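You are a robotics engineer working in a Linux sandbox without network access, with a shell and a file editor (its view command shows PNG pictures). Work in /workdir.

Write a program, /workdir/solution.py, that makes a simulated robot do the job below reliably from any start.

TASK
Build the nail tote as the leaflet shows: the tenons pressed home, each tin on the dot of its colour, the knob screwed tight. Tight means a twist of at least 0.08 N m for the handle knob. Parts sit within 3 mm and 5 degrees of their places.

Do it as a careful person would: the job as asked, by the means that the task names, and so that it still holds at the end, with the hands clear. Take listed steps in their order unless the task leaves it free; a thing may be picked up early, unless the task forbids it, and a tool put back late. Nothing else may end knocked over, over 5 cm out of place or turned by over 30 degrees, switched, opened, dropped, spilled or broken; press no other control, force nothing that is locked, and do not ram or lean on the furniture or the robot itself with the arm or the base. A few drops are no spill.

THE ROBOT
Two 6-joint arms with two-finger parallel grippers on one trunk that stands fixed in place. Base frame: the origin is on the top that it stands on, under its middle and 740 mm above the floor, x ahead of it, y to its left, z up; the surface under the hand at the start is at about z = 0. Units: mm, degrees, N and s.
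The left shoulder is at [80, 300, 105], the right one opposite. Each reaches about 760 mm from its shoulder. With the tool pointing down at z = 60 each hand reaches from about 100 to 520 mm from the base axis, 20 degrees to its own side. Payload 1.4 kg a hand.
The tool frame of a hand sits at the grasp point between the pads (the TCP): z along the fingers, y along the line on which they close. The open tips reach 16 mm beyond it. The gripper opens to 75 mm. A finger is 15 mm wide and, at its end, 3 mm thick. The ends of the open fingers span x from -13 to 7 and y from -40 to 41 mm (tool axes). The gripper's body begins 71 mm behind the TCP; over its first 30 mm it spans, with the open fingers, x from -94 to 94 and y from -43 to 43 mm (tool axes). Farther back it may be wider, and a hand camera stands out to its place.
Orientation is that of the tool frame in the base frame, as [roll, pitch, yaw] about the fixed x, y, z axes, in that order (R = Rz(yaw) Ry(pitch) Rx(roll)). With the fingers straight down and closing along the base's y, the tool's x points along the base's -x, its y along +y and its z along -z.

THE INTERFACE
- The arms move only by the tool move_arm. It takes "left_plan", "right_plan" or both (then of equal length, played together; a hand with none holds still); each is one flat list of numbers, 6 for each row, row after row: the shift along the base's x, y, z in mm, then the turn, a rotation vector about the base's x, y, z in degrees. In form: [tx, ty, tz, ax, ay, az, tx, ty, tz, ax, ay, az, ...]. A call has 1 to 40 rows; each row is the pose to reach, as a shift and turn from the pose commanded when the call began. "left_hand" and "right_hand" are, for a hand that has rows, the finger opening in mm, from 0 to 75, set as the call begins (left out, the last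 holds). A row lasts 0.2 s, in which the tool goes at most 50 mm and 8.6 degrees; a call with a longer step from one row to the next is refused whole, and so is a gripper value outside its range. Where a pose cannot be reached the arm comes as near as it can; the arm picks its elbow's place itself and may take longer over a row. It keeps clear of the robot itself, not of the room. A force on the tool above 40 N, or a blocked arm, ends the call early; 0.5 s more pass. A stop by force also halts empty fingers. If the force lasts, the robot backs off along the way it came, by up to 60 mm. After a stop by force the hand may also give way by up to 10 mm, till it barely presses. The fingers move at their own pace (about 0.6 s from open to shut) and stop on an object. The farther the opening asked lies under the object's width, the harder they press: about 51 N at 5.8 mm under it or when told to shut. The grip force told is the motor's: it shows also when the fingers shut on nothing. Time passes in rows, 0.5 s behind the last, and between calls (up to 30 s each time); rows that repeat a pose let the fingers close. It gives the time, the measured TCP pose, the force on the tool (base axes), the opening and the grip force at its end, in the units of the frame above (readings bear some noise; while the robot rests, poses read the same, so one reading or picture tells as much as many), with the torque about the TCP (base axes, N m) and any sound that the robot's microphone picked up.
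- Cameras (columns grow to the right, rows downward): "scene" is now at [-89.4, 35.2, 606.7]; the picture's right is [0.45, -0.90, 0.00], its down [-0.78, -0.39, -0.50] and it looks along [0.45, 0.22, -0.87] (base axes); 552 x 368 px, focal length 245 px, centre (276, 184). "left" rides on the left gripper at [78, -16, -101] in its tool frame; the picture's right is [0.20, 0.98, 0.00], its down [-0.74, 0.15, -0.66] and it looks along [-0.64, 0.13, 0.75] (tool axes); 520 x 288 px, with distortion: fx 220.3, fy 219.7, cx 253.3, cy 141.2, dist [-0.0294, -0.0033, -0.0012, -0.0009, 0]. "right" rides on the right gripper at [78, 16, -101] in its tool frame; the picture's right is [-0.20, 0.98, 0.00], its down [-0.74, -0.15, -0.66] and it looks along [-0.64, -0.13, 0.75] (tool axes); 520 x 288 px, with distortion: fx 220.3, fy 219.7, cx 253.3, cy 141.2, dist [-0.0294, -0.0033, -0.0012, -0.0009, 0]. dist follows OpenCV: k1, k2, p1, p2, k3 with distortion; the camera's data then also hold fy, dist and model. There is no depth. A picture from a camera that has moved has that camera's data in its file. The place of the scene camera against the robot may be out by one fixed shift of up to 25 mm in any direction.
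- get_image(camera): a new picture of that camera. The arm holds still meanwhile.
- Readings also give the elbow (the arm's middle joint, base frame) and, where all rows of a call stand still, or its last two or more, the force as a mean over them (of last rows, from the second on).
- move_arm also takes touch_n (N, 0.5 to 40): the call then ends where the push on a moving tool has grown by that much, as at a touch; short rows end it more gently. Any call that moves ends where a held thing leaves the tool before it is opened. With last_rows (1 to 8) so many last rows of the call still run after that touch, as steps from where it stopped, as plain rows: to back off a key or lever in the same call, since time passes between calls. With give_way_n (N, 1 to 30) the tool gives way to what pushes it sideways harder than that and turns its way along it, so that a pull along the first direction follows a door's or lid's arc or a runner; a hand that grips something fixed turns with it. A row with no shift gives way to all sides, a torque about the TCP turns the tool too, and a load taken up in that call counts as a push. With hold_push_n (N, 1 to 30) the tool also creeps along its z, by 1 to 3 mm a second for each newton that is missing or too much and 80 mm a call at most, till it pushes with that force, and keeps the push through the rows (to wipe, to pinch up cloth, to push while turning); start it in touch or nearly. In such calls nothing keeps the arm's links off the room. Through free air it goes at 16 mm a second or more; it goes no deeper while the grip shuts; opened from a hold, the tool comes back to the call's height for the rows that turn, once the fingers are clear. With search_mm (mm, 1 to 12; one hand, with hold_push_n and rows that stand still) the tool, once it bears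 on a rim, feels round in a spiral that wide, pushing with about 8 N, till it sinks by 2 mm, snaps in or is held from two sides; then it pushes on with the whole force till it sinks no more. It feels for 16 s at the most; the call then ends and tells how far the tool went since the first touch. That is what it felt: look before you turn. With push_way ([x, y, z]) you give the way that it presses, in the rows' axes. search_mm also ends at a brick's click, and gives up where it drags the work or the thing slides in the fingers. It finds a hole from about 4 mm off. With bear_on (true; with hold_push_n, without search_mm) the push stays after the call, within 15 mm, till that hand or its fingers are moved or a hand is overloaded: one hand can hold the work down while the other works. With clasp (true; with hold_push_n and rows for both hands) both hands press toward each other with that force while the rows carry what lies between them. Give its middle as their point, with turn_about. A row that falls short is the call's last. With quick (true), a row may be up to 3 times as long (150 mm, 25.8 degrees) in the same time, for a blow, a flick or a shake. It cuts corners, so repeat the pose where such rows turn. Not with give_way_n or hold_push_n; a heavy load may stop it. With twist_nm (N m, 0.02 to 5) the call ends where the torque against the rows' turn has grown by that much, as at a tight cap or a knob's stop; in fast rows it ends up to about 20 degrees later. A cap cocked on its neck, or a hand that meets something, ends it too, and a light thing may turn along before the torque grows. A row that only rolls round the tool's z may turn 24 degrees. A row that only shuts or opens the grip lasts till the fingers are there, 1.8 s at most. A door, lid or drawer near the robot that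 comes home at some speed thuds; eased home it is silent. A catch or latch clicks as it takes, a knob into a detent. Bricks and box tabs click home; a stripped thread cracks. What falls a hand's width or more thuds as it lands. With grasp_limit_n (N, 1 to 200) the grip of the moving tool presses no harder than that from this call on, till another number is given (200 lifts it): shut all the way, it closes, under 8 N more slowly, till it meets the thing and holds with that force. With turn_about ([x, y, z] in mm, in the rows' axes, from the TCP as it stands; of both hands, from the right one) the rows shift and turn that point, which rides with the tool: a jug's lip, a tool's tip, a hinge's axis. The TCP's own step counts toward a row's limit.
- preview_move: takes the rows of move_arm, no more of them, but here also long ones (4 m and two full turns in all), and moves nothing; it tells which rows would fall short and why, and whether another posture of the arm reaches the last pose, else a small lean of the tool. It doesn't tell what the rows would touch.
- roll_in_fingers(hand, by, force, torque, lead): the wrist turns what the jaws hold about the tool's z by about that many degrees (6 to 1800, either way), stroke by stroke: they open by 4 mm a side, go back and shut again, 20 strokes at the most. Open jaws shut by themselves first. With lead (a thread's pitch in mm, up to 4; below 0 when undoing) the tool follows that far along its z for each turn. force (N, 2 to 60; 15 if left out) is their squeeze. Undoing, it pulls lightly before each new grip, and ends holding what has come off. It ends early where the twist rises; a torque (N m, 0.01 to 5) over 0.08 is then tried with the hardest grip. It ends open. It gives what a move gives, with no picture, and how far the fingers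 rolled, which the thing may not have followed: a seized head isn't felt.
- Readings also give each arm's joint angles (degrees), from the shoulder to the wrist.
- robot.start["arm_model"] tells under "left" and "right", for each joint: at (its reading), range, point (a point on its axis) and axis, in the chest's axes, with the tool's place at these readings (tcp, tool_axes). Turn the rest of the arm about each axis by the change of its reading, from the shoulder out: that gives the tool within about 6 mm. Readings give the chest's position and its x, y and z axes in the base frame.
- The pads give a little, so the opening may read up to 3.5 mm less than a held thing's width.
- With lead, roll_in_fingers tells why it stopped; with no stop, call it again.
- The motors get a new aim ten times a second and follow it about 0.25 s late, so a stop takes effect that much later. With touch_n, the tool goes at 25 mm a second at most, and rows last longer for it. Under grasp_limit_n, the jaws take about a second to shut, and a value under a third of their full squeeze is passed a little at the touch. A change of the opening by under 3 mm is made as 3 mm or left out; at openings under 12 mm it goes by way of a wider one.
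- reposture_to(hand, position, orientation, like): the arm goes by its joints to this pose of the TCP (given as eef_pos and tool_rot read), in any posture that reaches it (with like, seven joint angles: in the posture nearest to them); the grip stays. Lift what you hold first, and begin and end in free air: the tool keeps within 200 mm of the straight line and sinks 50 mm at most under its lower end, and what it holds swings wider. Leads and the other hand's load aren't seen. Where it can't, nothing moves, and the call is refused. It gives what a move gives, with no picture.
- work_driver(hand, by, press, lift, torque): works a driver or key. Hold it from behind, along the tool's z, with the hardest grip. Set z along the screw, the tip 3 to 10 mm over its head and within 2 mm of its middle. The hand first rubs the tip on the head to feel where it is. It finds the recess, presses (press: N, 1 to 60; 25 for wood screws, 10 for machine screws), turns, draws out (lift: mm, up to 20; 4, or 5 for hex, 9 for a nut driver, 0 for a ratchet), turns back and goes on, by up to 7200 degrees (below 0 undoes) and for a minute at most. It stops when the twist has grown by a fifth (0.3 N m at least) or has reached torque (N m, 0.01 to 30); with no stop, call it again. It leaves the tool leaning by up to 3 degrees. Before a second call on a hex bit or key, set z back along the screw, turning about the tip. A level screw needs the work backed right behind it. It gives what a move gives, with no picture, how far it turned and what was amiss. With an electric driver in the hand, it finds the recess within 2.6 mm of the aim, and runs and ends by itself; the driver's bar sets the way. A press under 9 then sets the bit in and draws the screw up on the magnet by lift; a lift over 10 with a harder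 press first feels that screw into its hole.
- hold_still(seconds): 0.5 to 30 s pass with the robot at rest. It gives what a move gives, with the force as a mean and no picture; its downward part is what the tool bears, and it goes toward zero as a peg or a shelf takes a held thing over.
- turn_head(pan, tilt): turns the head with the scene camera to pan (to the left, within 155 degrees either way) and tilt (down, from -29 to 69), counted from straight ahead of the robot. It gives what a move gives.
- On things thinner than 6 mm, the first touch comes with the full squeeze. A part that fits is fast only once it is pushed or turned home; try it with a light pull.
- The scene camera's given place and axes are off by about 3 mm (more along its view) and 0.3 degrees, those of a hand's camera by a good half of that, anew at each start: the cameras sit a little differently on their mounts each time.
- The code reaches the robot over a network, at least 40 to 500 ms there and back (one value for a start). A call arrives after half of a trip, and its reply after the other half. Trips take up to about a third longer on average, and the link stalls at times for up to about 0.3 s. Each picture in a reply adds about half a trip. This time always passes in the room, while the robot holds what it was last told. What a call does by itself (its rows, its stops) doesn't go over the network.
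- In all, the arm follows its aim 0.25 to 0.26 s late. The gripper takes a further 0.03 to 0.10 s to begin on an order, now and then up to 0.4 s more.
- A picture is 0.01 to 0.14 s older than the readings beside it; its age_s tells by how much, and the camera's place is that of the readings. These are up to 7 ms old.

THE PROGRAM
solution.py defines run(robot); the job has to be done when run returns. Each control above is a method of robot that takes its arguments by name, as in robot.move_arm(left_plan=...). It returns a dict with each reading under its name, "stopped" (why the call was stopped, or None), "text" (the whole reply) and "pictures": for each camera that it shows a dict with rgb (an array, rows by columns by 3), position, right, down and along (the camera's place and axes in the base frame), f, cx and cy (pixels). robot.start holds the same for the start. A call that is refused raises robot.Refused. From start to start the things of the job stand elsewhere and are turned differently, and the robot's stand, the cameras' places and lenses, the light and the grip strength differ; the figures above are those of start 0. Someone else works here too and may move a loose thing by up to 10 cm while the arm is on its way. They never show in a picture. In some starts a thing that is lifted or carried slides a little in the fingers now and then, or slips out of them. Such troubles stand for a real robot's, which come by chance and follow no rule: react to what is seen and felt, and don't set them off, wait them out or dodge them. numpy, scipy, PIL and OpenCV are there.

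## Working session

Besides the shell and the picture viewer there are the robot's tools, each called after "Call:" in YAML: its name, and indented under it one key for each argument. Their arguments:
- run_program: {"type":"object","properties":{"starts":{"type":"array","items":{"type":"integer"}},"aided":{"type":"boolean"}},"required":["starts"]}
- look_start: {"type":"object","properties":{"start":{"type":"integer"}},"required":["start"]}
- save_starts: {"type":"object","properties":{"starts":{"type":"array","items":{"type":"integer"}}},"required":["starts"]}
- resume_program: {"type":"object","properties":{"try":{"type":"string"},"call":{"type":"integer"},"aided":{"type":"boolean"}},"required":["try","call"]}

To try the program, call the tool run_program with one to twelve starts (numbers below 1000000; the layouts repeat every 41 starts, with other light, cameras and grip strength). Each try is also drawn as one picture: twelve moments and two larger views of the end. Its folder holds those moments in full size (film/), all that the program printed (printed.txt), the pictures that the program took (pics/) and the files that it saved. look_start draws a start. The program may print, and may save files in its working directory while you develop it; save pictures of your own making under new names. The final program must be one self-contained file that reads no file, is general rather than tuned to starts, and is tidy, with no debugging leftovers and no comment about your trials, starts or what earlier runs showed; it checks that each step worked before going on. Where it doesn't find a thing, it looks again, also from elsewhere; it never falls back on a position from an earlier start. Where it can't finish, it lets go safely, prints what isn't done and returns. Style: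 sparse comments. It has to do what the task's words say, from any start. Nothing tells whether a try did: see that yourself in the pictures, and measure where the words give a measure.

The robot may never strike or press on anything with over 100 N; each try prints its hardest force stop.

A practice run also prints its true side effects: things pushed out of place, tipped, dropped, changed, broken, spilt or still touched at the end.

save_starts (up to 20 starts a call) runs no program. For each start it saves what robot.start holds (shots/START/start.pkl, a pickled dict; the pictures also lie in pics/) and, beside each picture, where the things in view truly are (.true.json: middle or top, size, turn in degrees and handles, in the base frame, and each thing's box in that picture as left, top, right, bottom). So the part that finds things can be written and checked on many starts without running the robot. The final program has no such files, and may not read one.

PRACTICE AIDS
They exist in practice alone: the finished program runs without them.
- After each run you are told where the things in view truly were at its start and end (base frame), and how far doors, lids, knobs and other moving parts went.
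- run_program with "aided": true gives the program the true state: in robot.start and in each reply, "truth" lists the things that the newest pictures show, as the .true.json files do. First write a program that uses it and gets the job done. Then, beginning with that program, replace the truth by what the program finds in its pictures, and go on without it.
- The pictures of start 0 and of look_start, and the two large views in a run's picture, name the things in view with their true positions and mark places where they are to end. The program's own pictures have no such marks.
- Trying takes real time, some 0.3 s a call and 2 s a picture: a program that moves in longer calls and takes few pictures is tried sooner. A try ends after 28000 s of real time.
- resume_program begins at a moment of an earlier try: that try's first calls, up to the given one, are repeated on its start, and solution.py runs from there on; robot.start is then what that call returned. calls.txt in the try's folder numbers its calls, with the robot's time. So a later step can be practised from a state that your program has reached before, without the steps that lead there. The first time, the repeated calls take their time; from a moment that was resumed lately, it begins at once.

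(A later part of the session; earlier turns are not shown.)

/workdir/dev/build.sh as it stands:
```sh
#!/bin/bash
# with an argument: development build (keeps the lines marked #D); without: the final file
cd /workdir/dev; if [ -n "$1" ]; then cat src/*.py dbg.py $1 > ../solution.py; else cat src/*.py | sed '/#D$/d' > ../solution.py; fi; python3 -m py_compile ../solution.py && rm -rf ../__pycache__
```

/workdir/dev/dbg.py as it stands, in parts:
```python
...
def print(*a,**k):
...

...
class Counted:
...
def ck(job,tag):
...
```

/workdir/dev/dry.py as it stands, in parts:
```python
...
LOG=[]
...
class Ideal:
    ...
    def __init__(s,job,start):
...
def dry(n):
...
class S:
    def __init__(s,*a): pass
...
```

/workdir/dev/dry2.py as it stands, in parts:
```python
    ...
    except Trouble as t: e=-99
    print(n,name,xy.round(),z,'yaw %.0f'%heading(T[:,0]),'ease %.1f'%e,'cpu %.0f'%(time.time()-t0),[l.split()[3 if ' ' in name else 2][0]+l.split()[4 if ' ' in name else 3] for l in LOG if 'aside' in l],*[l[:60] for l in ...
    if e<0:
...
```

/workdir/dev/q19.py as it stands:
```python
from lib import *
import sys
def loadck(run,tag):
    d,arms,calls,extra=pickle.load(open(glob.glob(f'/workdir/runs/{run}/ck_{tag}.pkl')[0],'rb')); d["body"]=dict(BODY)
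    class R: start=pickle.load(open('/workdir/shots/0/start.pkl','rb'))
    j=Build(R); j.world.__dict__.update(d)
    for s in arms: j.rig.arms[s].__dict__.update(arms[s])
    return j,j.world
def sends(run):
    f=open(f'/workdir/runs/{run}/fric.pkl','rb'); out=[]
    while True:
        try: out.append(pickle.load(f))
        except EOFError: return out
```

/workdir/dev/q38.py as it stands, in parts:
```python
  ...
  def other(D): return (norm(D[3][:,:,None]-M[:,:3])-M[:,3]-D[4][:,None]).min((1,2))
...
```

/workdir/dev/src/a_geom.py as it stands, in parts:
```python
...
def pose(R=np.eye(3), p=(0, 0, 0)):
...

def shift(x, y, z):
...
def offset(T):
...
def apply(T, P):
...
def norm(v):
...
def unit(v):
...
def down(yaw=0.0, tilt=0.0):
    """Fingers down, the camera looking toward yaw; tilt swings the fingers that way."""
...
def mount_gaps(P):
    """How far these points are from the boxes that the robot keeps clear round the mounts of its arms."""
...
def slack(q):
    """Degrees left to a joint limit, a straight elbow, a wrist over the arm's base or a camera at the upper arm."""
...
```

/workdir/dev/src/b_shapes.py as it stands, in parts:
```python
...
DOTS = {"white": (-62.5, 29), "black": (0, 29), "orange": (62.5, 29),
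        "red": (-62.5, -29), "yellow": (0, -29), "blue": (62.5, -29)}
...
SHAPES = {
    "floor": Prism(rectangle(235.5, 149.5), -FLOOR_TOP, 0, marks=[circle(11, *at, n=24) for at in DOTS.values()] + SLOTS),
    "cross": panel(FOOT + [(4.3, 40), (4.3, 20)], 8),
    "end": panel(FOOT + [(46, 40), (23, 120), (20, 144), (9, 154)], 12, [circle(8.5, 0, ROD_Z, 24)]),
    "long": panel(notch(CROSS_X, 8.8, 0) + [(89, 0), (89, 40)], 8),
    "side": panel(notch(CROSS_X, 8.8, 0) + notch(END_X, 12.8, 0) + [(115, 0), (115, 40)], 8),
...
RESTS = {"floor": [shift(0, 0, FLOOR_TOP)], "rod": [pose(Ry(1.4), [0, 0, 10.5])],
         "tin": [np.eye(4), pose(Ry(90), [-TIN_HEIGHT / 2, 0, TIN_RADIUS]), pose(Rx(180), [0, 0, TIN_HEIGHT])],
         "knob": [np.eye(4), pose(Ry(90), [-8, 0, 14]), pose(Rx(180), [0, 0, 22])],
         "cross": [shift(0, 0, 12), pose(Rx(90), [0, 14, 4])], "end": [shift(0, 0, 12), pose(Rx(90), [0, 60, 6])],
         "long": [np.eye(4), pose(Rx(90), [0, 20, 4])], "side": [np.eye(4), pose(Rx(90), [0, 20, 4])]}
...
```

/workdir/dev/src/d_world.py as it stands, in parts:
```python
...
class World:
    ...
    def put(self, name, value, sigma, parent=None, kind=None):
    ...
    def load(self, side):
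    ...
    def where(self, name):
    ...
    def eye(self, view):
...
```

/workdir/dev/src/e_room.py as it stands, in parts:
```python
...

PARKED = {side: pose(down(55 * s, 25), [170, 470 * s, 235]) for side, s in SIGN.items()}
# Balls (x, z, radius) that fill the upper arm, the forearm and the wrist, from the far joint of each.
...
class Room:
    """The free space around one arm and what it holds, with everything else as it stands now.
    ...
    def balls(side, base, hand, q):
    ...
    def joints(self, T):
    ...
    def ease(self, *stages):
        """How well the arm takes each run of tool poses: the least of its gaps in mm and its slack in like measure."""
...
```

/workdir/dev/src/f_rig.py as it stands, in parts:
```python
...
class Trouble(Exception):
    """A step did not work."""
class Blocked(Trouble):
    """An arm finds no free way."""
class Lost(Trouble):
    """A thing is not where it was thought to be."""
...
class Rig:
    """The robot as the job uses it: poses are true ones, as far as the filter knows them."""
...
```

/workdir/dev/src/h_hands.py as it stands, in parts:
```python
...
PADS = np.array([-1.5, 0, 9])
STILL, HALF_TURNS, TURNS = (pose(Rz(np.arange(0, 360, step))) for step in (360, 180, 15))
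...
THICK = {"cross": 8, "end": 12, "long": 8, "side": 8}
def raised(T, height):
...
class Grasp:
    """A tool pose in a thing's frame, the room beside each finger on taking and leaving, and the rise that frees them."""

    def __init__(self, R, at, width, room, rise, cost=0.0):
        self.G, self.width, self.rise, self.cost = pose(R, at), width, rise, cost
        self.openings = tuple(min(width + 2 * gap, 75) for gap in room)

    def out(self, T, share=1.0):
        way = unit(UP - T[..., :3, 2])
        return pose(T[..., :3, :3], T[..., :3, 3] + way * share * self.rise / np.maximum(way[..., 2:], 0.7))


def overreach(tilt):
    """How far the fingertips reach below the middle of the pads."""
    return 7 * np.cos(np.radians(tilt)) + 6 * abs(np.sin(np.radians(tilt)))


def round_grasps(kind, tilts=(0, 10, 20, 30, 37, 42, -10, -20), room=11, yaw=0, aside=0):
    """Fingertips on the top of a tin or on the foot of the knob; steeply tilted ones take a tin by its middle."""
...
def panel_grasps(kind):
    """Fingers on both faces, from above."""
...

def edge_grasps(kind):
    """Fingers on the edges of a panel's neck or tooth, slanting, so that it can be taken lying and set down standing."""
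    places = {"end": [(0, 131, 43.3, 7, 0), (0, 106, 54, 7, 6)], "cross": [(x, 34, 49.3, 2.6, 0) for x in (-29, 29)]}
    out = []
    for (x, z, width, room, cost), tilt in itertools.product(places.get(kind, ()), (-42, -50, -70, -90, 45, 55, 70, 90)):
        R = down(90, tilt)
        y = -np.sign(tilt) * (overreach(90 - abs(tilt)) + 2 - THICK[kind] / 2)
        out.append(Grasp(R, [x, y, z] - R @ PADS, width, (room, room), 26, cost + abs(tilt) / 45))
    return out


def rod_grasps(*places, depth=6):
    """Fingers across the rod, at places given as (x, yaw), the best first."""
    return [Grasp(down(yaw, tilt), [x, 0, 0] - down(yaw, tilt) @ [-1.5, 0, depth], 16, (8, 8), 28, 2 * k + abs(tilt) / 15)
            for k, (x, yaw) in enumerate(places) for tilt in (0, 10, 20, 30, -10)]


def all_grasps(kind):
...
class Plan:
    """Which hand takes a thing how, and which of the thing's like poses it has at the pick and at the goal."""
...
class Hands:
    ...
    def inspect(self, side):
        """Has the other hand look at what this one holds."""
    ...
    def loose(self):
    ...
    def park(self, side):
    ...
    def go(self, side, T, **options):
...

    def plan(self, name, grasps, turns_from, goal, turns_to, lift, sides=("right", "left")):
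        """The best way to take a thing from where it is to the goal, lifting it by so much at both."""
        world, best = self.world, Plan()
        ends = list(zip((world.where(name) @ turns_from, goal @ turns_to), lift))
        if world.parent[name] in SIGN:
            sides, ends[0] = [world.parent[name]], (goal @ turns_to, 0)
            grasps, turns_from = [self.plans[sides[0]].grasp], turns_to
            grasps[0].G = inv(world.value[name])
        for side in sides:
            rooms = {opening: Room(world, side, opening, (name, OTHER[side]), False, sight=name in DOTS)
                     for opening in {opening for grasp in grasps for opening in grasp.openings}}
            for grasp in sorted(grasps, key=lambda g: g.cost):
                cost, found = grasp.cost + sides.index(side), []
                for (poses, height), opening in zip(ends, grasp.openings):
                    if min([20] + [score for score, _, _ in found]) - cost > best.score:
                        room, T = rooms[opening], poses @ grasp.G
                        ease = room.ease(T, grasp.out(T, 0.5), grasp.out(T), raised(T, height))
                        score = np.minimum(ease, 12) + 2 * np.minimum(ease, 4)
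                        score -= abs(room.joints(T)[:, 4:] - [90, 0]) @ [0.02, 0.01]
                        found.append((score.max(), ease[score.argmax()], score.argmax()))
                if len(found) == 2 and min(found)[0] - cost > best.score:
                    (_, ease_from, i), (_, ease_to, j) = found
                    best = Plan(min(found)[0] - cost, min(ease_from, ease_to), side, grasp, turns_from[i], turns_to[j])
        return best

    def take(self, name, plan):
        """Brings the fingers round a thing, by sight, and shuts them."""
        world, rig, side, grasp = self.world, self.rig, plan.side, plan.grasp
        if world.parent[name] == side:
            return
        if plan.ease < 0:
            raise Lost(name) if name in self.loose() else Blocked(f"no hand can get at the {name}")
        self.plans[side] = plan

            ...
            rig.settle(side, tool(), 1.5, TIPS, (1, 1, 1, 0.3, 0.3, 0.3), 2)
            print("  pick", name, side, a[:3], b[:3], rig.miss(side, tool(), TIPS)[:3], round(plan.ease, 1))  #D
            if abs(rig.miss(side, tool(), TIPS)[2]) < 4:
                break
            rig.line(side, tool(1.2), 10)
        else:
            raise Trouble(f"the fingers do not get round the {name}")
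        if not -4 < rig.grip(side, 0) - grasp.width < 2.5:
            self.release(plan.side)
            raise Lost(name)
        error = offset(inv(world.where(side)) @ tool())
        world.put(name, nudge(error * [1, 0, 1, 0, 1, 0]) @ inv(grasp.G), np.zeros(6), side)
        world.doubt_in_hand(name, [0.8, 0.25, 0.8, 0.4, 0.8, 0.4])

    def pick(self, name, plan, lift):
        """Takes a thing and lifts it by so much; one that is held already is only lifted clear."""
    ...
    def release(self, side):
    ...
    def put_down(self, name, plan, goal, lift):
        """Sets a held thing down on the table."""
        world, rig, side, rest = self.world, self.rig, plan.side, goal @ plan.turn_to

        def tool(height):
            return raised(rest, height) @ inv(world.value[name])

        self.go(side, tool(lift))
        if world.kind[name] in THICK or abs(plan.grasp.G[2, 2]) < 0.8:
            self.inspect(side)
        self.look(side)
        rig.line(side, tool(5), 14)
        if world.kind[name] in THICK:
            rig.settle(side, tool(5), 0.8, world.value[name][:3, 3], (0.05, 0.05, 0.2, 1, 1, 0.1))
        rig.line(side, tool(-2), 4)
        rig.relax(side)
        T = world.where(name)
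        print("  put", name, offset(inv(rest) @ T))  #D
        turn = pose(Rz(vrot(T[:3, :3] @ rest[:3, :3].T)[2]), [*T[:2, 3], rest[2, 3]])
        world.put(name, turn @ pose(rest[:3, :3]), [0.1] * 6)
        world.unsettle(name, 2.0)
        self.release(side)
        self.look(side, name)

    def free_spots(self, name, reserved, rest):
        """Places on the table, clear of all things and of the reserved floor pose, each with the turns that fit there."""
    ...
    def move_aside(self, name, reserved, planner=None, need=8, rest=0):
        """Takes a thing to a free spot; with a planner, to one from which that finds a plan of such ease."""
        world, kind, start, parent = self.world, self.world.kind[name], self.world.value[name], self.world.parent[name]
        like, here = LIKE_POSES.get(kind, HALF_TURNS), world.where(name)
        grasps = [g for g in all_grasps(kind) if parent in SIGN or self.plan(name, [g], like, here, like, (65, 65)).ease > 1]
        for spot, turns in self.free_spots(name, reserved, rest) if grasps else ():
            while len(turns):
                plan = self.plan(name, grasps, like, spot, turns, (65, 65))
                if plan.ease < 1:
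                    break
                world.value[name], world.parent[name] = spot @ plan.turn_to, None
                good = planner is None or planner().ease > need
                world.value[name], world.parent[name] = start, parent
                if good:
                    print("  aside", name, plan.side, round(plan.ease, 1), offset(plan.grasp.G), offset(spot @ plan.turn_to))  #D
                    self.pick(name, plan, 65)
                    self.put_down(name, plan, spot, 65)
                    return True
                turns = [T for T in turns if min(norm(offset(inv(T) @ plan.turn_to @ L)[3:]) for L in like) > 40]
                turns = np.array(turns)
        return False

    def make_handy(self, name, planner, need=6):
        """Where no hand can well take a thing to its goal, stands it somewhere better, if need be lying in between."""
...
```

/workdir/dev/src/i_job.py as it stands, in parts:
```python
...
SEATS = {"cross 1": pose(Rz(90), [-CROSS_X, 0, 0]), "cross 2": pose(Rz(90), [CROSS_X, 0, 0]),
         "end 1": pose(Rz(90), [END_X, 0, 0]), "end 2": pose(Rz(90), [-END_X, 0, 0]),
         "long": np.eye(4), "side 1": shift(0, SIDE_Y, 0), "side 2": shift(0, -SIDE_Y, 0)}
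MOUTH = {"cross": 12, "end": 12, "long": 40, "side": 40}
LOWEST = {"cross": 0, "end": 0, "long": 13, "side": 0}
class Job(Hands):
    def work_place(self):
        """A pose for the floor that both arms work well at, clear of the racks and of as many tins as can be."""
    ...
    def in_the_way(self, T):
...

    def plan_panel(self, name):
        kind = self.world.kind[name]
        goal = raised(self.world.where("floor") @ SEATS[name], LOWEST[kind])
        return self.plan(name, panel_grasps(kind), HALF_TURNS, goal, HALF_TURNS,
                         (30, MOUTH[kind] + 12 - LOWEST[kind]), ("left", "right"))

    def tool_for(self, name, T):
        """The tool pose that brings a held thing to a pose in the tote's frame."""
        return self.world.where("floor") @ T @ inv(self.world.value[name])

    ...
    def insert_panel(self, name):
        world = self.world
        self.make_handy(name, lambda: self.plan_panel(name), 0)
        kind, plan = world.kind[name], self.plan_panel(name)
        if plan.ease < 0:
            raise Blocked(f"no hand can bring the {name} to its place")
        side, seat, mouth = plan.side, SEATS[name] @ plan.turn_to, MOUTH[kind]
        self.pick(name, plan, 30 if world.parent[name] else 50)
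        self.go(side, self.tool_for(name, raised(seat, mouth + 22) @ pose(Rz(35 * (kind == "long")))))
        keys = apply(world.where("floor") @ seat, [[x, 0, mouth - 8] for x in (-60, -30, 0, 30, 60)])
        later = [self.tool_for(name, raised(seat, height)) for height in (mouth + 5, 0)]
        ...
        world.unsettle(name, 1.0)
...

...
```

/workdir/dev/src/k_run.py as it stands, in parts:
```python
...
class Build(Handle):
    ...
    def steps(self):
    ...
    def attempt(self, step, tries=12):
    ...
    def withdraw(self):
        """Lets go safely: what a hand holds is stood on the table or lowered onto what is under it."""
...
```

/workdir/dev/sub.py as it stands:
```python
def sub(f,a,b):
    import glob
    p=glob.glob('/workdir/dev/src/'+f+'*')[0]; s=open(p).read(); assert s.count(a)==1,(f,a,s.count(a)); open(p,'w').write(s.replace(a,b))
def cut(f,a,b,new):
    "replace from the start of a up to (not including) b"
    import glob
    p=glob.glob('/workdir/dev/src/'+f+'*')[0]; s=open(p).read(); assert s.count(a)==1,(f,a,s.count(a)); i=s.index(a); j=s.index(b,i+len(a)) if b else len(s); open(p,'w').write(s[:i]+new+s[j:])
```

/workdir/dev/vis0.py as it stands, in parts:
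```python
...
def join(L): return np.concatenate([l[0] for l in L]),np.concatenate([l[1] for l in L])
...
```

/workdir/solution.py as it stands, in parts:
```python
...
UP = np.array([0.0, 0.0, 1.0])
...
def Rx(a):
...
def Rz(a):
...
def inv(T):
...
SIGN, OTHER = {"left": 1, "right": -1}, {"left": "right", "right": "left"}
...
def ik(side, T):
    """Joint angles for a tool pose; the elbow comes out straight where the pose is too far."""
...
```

```bash
cd /workdir/dev; cat > q43.py <<'EOF'
from q19 import *
j,w=loadck('049_start25','knob'); K=w.where('knob')
room=Room(w,'right',38,('knob','left'),False)
for yaw,tilt,aside in ((60,30,0),(52,32,0),(67,30,0),(60,36,0),(60,24,0),(212,0,3.5),(210,-5,3.5),(215,5,3.5)):
    g=round_grasps('knob',(tilt,),5,yaw,aside)[0]; T=K@g.G
    st=np.array([T,g.out(T,.5),g.out(T),raised(T,15),raised(T,30),raised(T,65)]); Q=room.joints(st)
    P,r=room.balls('right',np.eye(4),room.hand,Q-room.zero)
    D=norm(P[:,:,None]-room.robot[:,:3])-r[:,None]-room.robot[:,3]
    who=[np.unravel_index(d.argmin(),d.shape) for d in D]
    print(yaw,tilt,[round(float(room.ease(s)),1) for s in st],'slack',slack(Q).round(),'mount',(mount_gaps(P)-r).min(1).round(),'ball',D.min((1,2)).round(),[(int(a),int(b)) for a,b in who],len(room.hand),len(w.body['right']))
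print(room.hand[-10:],room.robot[:16])
EOF
python3 q43.py
```

```text
60 30 [1.1, -5.9, -10.6, -8.9, -17.3, -27.7] slack [26. 25. 25. 25. 24. 22.] mount [ 6. 11. 16.  7.  9. 24.] ball [  1.  -6. -11.  -9. -17. -28.] [(135, 68), (135, 68), (135, 68), (135, 68), (135, 68), (135, 68)] 124 14
52 32 [5.0, -1.9, -6.6, -5.2, -13.8, -25.4] slack [26. 25. 25. 25. 24. 21.] mount [ 8. 12. 16.  9. 10. 25.] ball [  5.  -2.  -7.  -5. -14. -25.] [(135, 68), (135, 68), (135, 68), (135, 68), (135, 68), (135, 68)] 124 14
67 30 [2.2, -4.2, -8.4, -7.3, -15.1, -24.2] slack [27. 26. 26. 26. 25. 22.] mount [ 3.  8. 13.  4.  6. 23.] ball [  2.  -4.  -8.  -7. -15. -24.] [(135, 68), (135, 68), (135, 68), (135, 68), (135, 68), (135, 68)] 124 14
60 36 [2.0, 0.8, 1.1, 2.5, 1.0, -8.0] slack [29. 29. 28. 28. 27. 25.] mount [ 9. 14. 18.  9.  9. 25.] ball [-2. -4. -4. -1.  1. -8.] [(127, 6), (127, 6), (127, 6), (127, 6), (135, 68), (135, 67)] 124 14
60 24 [-10.1, -20.0, -27.8, -21.8, -32.1, -46.4] slack [23. 22. 21. 22. 21. 18.] mount [ 2.  8. 12.  5.  7. 23.] ball [-10. -20. -28. -22. -32. -46.] [(135, 68), (135, 68), (135, 68), (135, 68), (135, 68), (135, 68)] 124 14
212 0 [4.7, -0.8, -13.6, -0.8, -13.6, -39.2] slack [4. 4. 4. 4. 4. 4.] mount [ 9.  8.  8.  8.  8. 18.] ball [  4.  -1. -14.  -1. -14. -39.] [(129, 7), (135, 68), (135, 68), (135, 68), (135, 68), (135, 68)] 124 14
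210 -5 [-0.4, -0.5, -2.2, -0.3, -3.1, -26.0] slack [8. 8. 8. 8. 8. 8.] mount [ 8.  8.  8.  8.  7. 19.] ball [ -7.  -7.  -6.  -7.  -5. -26.] [(129, 7), (129, 7), (129, 7), (129, 7), (129, 7), (135, 68)] 124 14
215 5 [-4.7, -5.0, -5.3, -4.8, -4.9, -5.5] slack [-1. -1. -1. -1. -1. -1.] mount [ 8.  7.  7.  8.  8. 18.] ball [ -0.  -7. -21.  -7. -21. -49.] [(126, 68), (135, 68), (135, 68), (135, 68), (135, 68), (135, 68)] 124 14
[[ -44.      0.   -115.     31.  ]
 [ -44.      0.   -145.     31.  ]
 [ -15.      0.   -116.      7.  ]
 [  -1.54    2.27 -115.15    7.  ]
 [  11.92    4.53 -114.3     7.  ]
 [  25.38    6.8  -113.45    7.  ]
 [  38.83    9.07 -112.6     7.  ]
 [  52.29   11.33 -111.75    7.  ]
 [  65.75   13.6  -110.9     7.  ]
 [  80.     16.   -104.     20.  ]] [[  -4.      0.     25.     52.  ]
 [   1.      0.     70.     36.  ]
 [  -4.      0.    110.     24.  ]
 [  -9.      0.    150.     19.  ]
 [ -17.      0.    190.     17.  ]
 [ -28.      0.    230.     17.  ]
 [ -38.      0.    270.     17.  ]
 [ -48.      0.    315.     18.  ]
 [ -58.      0.    360.     20.  ]
 [ -66.      0.    420.     30.  ]
 [ -80.      0.    500.     57.  ]
 [ -90.      0.    600.     87.  ]
 [  60.   -300.    108.     61.  ]
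 [  60.    300.     95.     42.  ]
 [ 214.49  485.54  311.31   33.73]
 [ 169.39  517.12  311.31   33.73]]
```

```bash
cd /workdir/dev; cat > q44.py <<'EOF'
from q19 import *
import lib
for run in ('049_start25','049_start15'):
  j,w=loadck(run,'knob'); K=w.where('knob')
  for x,y,z in ((170,470,235),(215,525,235),(245,565,235),(270,600,235)):
    for side,s in SIGN.items(): PARKED[side]=pose(down(55*s,25),[x,y*s,z])
    best=[]
    for lift in (65,30,15):
        p=j.plan('knob',all_grasps('knob'),TURNS,K,TURNS,(lift,lift)); best.append('%s %.1f t%.0f'%(p.side,p.ease,np.degrees(np.arccos(-p.grasp.G[2,2]))))
    print(run,x,y,ik('left',PARKED['left']).round(),best)
EOF
python3 q44.py
```

```text
049_start25 170 470 [-57. -22.  97.  80.  89.  -2.] ['right -0.5 t0', 'right -0.1 t0', 'right -0.1 t0']
049_start25 215 525 [-55.  -8.  88.  76.  90.  -0.] ['right 4.5 t0', 'right 4.5 t0', 'right 4.5 t0']
049_start25 245 565 [-55.   2.  77.  75.  90.  -0.] ['right 4.5 t0', 'right 4.5 t0', 'right 4.5 t0']
049_start25 270 600 [-55.  12.  66.  77.  90.  -0.] ['right 4.5 t0', 'right 4.5 t0', 'right 4.5 t0']
049_start15 170 470 [-57. -22.  97.  80.  89.  -2.] ['left 6.4 t0', 'left 6.4 t0', 'left 6.4 t0']
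049_start15 215 525 [-55.  -8.  88.  76.  90.  -0.] ['left 6.4 t0', 'left 6.4 t0', 'left 6.4 t0']
049_start15 245 565 [-55.   2.  77.  75.  90.  -0.] ['left 6.4 t0', 'left 6.4 t0', 'left 6.4 t0']
049_start15 270 600 [-55.  12.  66.  77.  90.  -0.] ['left 6.4 t0', 'left 6.4 t0', 'left 6.4 t0']
```

```bash
cd /workdir/dev; cat > _e.py <<'EOF'
from sub import *
sub('e_','[170, 470 * s, 235]','[218, 530 * s, 235]')
sub('h_','''    def __init__(self, R, at, width, room, rise, cost=0.0):
        self.G, self.width, self.rise, self.cost = pose(R, at), width, rise, cost
''','''    def __init__(self, R, at, width, room, rise, cost=0.0, upward=1.0):
        self.G, self.width, self.rise, self.cost, self.upward = pose(R, at), width, rise, cost, upward
''')
sub('h_','''        way = unit(UP - T[..., :3, 2])
''','''        way = unit(self.upward * (UP - T[..., :3, 1] * T[..., 2:3, 1]) - T[..., :3, 2])
''')
cut('h_','def edge_grasps(kind):','def rod_grasps','''def edge_grasps(kind):
    """For a panel that has fallen over: fingers on two edges, from one face, or on both faces from below."""
    spans = {"cross": [(44, 20, 40), (17, 14, 52)], "end": [(68, 20, 40)],
             "long": [(78, 20, 40), (55, 20, 40), (10, 20, 40)], "side": [(x, 20, 40) for x in (109, 78, 55, 10)]}[kind]
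    places = [(s * x, z, width, yaw, tilt) for x, z, width in spans for s in (1, -1) for yaw in (0, 180) for tilt in (0, 20, -15)]
    places += [(0, -10, 60, 270, tilt) for tilt in (0, 20) if kind in ("cross", "end")]
    out, half = [], THICK[kind] / 2
    for (x, z, width, yaw, tilt), spare, room in itertools.product(places, (-4, 1.2), (8, 4.5)):
        R = Rx(-90) @ down(yaw, tilt)
        cost = abs(tilt) / 10 + (spare > 0) + (room < 8) + (kind == "end") * abs(x) / 20
        out.append(Grasp(R, [x, overreach(tilt) + spare - half, z] - R @ PADS, width, (room, room), 26, cost, 0))
    return out + [Grasp(Rx(180) @ down(yaw, tilt), [spans[0][0], 0, 1], 2 * half, (6.5, 6.5), 30, 2, 0)
                  for yaw in (0, 180) for tilt in (0, 20)]


''')
cut('h_','''    def plan(self, name, grasps''','''    def take(self, name, plan)''','''    def grasp_room(self, name, side, opening):
        return Room(self.world, side, opening, (name, OTHER[side]), False, sight=name in DOTS)

    def plan(self, name, grasps, turns_from, goal, turns_to, lift, sides=("right", "left")):
        """The best way to take a thing from where it is to the goal, lifting it by so much at both."""
        world, best = self.world, Plan()
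        ends = list(zip((world.where(name) @ turns_from, goal @ turns_to), lift))
        if world.parent[name] in SIGN:
            sides, ends[0], turns_from = [world.parent[name]], (goal @ turns_to, 0), turns_to
            grasps = [self.present_grasp(name)]
        for side in sides:
            room_for = functools.cache(functools.partial(self.grasp_room, name, side))
            for grasp in sorted(grasps, key=lambda g: g.cost):
                cost, found = grasp.cost + sides.index(side), []
                for (poses, height), opening in zip(ends, grasp.openings):
                    if min([20] + [score for score, _, _ in found]) - cost > best.score:
                        room = room_for(opening)
                        ease = room.ease(*grasp.stages(poses, height))
                        score = np.minimum(ease, 12) + 2 * np.minimum(ease, 4)
                        score -= abs(room.joints(poses @ grasp.G)[:, 4:] - [90, 0]) @ [0.02, 0.01]
                        found.append((score.max(), ease[score.argmax()], score.argmax()))
                if len(found) == 2 and min(found)[0] - cost > best.score:
                    (_, ease_from, i), (_, ease_to, j) = found
                    best = Plan(min(found)[0] - cost, min(ease_from, ease_to), side, grasp, turns_from[i], turns_to[j])
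        return best

    def present_grasp(self, name):
        grasp = self.plans[self.world.parent[name]].grasp
        grasp.G = inv(self.world.value[name])
        return grasp

    def usable(self, name, side, grasps, T, turns, lift):
        """Plans for all ways in which this hand can get at a thing that has the pose T."""
        room_for = functools.cache(functools.partial(self.grasp_room, name, side))
        return [Plan(min(ease, 10) - grasp.cost, ease, side, grasp, turn) for grasp in grasps
                for ease, turn in zip(room_for(grasp.openings[0]).ease(*grasp.stages(T @ turns, lift)), turns) if ease > 1]

    def plan_hand_over(self, name, goal, lift):
        """The best way for one hand to hold a panel out to the other, which can then take it to the goal."""
        world, kind, best = self.world, self.world.kind[name], Plan()
        for side in [world.parent[name]] if world.parent[name] in SIGN else SIGN:
            if world.load(side) == name:
                gives = [Plan(10, 10, side, self.present_grasp(name), np.eye(4))]
            else:
                gives = self.usable(name, side, all_grasps(kind), world.where(name), HALF_TURNS, 50)
            takes = [Plan(plan.score, plan.ease, plan.side, plan.grasp, turn) for turn in HALF_TURNS
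                     for plan in self.usable(name, OTHER[side], panel_grasps(kind), goal, HALF_TURNS, lift)]
            if gives and takes:
                best = max(best, self.meeting(name, gives, takes), key=lambda plan: plan.score)
        return best

    def meeting(self, name, gives, takes, n=30000):
        """Tries many poses in the air, with any two of these plans. Returns the giver's, with the pose and the taker's."""
        world, random = self.world, np.random.default_rng(int(self.world.P.trace() * 1000))
        turns = Rz(random.uniform(0, 360, n)) @ Rx(np.degrees(np.arccos(random.uniform(-1, 1, n)))) @ Rz(random.uniform(0, 360, n))
        poses = pose(turns, random.uniform([150, -180, 110], [420, 120, 300], (n, 3)))
        score, parties = -poses[:, 2, 3] / 80, []
        for plans in (gives, takes):
            k = random.integers(len(plans), size=n)
            room = self.grasp_room(name, plans[0].side, max(plan.grasp.openings[0] for plan in plans))
            tools = poses @ np.array([plan.turn_from @ plan.grasp.G for plan in plans])[k]
            score += np.array([plan.score for plan in plans])[k] + np.minimum(room.slack(room.joints(tools)), 15)
            parties.append((plans, k, room, tools))
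        score += np.minimum(norm(parties[0][3][:, :3, 3] - parties[1][3][:, :3, 3]), 120) / 8
        best = Plan()
        for i in np.argsort(-score)[:150]:
            (A, a), (B, b) = (Room.balls(room.side, np.eye(4), room.hand, room.joints(tools[i]) - room.zero)
                              for _, _, room, tools in parties)
            P = apply(poses[i], SHAPES[world.kind[name]].bulk)
            eases = [(norm(A[:, None] - B) - a[:, None] - b).min() - Room.BERTH, parties[0][2].spare(P).min() - 30, P[:, 2].min() - 30]
            eases += [room.ease(tools[i], plans[k[i]].grasp.out(tools[i], 1.5)) - 8 for plans, k, room, tools in parties]
            give, take = (plans[k[i]] for plans, k, _, _ in parties)
            total = score[i] + 2 * min(*eases, 14)
            if total > best.score:
                best = Plan(total, min(*eases, give.ease, take.ease), give.side, give.grasp, give.turn_from, give.turn_from)
                best.meeting, best.next = poses[i], Plan(0, take.ease, take.side, take.grasp, inv(give.turn_from) @ take.turn_from)
        return best

    def hand_over(self, name, plan):
        world, giver = self.world, plan.side
        print("  hand over", name, giver, round(plan.ease, 1), offset(plan.grasp.G), offset(plan.meeting), offset(plan.next.grasp.G))  #D
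        self.pick(name, plan, 50)
        self.go(giver, plan.meeting @ plan.turn_to @ inv(world.value[name]))
        self.inspect(giver)
        self.take(name, plan.next)
        self.release(giver)
        self.park(giver)

''')
sub('h_','''/ np.maximum(way[..., 2:], 0.7))
''','''/ np.maximum(way[..., 2:], 0.7))

    def stages(self, poses, lift):
        """The tool poses on the way to and from a thing at each of these poses."""
        T = poses @ self.G
        return T, self.out(T, 0.5), self.out(T), raised(T, lift)
''')
sub('h_','''            self.release(plan.side)
            raise Lost(name)
''','''            self.release(side)
            raise Trouble(f"the fingers have missed the {name}") if world.parent[name] in SIGN else Lost(name)
''')
sub('h_','''        grasps = [g for g in all_grasps(kind) if parent in SIGN or self.plan(name, [g], like, here, like, (65, 65)).ease > 1]
''','''        grasps = all_grasps(kind)
        if parent not in SIGN:
            usable = [plan.grasp for side in SIGN for plan in self.usable(name, side, grasps, here, like, 65)]
            grasps = [grasp for grasp in grasps if grasp in usable]
''')
cut('i_','''    def plan_panel(self, name):''','''    def tool_for''','''    def panel_goal(self, name):
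        """Where the fingers let a panel go, and how far above that it has to be brought."""
        kind = self.world.kind[name]
        return raised(self.world.where("floor") @ SEATS[name], LOWEST[kind]), MOUTH[kind] + 12 - LOWEST[kind]

    def plan_panel(self, name):
        goal, lift = self.panel_goal(name)
        return self.plan(name, panel_grasps(self.world.kind[name]), HALF_TURNS, goal, HALF_TURNS, (30, lift), ("left", "right"))

    def right_panel(self, name):
        """For a panel that no hand can take to its place as it lies: one hand passes it to the other."""
        floor = self.world.where("floor")

        def planner():
            return self.plan_hand_over(name, *self.panel_goal(name))

        plan = planner()
        if plan.ease < 1 and self.move_aside(name, floor, planner, 3, rest=1):
            plan = planner()
        if plan.ease >= 1:
            self.hand_over(name, plan)
        elif not self.move_aside(name, floor, lambda: self.plan_panel(name), 2) and name in self.loose():
            raise Lost(name)

''')
sub('i_','''        self.make_handy(name, lambda: self.plan_panel(name), 0)
''','''        if self.plan_panel(name).ease < 0:
            self.right_panel(name)
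''')
EOF
python3 _e.py; python3 --version; cat > dry3.py <<'EOF'
from dry import *
rng=np.random.default_rng(int(sys.argv[1]))
for trial in range(int(sys.argv[2])):
    n=rng.integers(30); j,w=dry(n); name=sys.argv[3:][trial%len(sys.argv[3:])].replace('_',' '); LOG.clear(); kind=w.kind[name]
    j.park('left'); j.park('right'); j.oriented=True
    place=j.work_place()
    for k in j.in_the_way(place): w.value[k]=next(j.free_spots(k,place,0))[0]
    w.value['floor']=place
    for k in SEATS:
        if k==name: break
        w.put(k,SEATS[k],[1]*6,'floor')
    a=w.where(name)[:2,3]; w.put(name,shift(0,0,-500),[1]*6); room=Room(w,'left',without=(name,'right'))
    for _ in range(1000):
        rest=RESTS[kind][1]@HALF_TURNS[rng.integers(2)]; xy=a+(place[:2,3]-a)*rng.random()+rng.normal(size=2)*45
        T=pose(Rz(rng.uniform(0,360)),[*xy,0])@rest
        for z in (0,14,24,54):
            if room.spare(apply(raised(T,z),SHAPES[kind].points)).min()>-.6: break
        else: continue
        break
    w.put(name,raised(T,z),[1]*6); t0=time.time(); c0=j.rig.reply['clock']
    def step():
        if j.plan_panel(name).ease<0: j.right_panel(name)
        p=j.plan_panel(name)
        if p.ease<0: raise Blocked('no plan')
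        j.pick(name,p,50); j.go(p.side,j.tool_for(name,raised(SEATS[name]@p.turn_to,MOUTH[kind]+22)))
    j.hunt=lambda n,near,seeds: w.put(n,seeds[0],[1]*6)
    try: j.attempt(step,3); e=j.plan_panel(name).ease
    except Trouble as t: e=-99
    print(n,name,xy.round(),z,'ease %.1f'%e,'cpu %.0f t %.0f'%(time.time()-t0,j.rig.reply['clock']-c0),*[' '.join(l.split()[:7])[:50]+';' for l in LOG if 'aside' in l or 'hand over' in l],*[l[:70] for l in LOG if 'TROUBLE' in l],flush=True)
EOF
python3 dry3.py 1 12 side_2 long end_1 cross_2 side_1 end_2
```

```text
Python 3.13.15
14 side 2 [322.  98.] 54 ease 16.8 cpu 5 t 64 hand over side 2 right 9.5 [-109.88;
12 long [326.  95.] 54 ease 2.5 cpu 4 t 51 hand over long left 3.5 [ 78.88;
15 end 1 [253. 243.] 14 ease 19.1 cpu 2 t 50 hand over end 1 left 17.1 [;
22 cross 2 [245.  79.] 54 ease 20.1 cpu 5 t 53 hand over cross 2 right 15.0 [;
9 side 1 [454.  54.] 24 ease 1.9 cpu 5 t 55 hand over side 1 right 1.8 [113.49;
10 end 2 [281.  76.] 54 ease 31.8 cpu 2 t 53 hand over end 2 right 9.0 [;
11 side 2 [384.  57.] 54 ease 16.5 cpu 5 t 52 hand over side 2 left 14.1 [110.5;
25 long [326. 162.] 54 ease 3.5 cpu 6 t 54 hand over long left 3.0 [ 76.5;
26 end 1 [269. 108.] 54 ease 32.5 cpu 3 t 50 hand over end 1 left 23.1 [;
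21 cross 2 [276. 133.] 54 ease 40.0 cpu 3 t 46 hand over cross 2 left 17.1 [;
24 side 1 [396.  67.] 24 ease 10.1 cpu 5 t 54 hand over side 1 left 6.3 [;
22 end 2 [252. 201.] 24 ease 18.8 cpu 2 t 53 hand over end 2 right 18.9 [;
```

```bash
cd /workdir/dev; cat > harness.py <<'EOF'
DROP={}
_send2=Rig.send
def send(self,side,aims,opening=None,**k):
    name=self.world.load(side)
    if name in DROP and opening is None and sys._getframe(1).f_code.co_name=='follow':
        if DROP[name]<len(aims):
            n=DROP.pop(name); arm=self.arms[side]
            if n: _send2(self,side,aims[:n])
            _send2(self,side,aims[n:n+3],min(arm.opening+8,75))
            _send2(self,side,[arm.aim]*6,0)
            print('  caught again',name,arm.opening); aims=aims[n+3:] or [arm.aim]
        else: DROP[name]-=len(aims)
    return _send2(self,side,aims,opening,**k)
Rig.send=send
EOF
cat harness.py > ex25.py; cat >> ex25.py <<'EOF'
@guarded
def run(robot):
    job=Build(Counted(robot)); w=job.world; rng=np.random.default_rng(int(robot.start['pictures']['scene']['rgb'].sum()))
    try:
        for tag,step in job.steps():
            if tag.endswith('tin'): break
            if tag in SEATS and rng.random()<.6: DROP[tag]=int(rng.integers(3,17))
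            ck(job,tag); job.attempt(step,6); DROP.clear()
        ck(job,'done'); print('>> DONE',job.rig.reply['clock'])
    finally:
        job.withdraw()
EOF
./build.sh ex25.py
```

```text
(no output)
```

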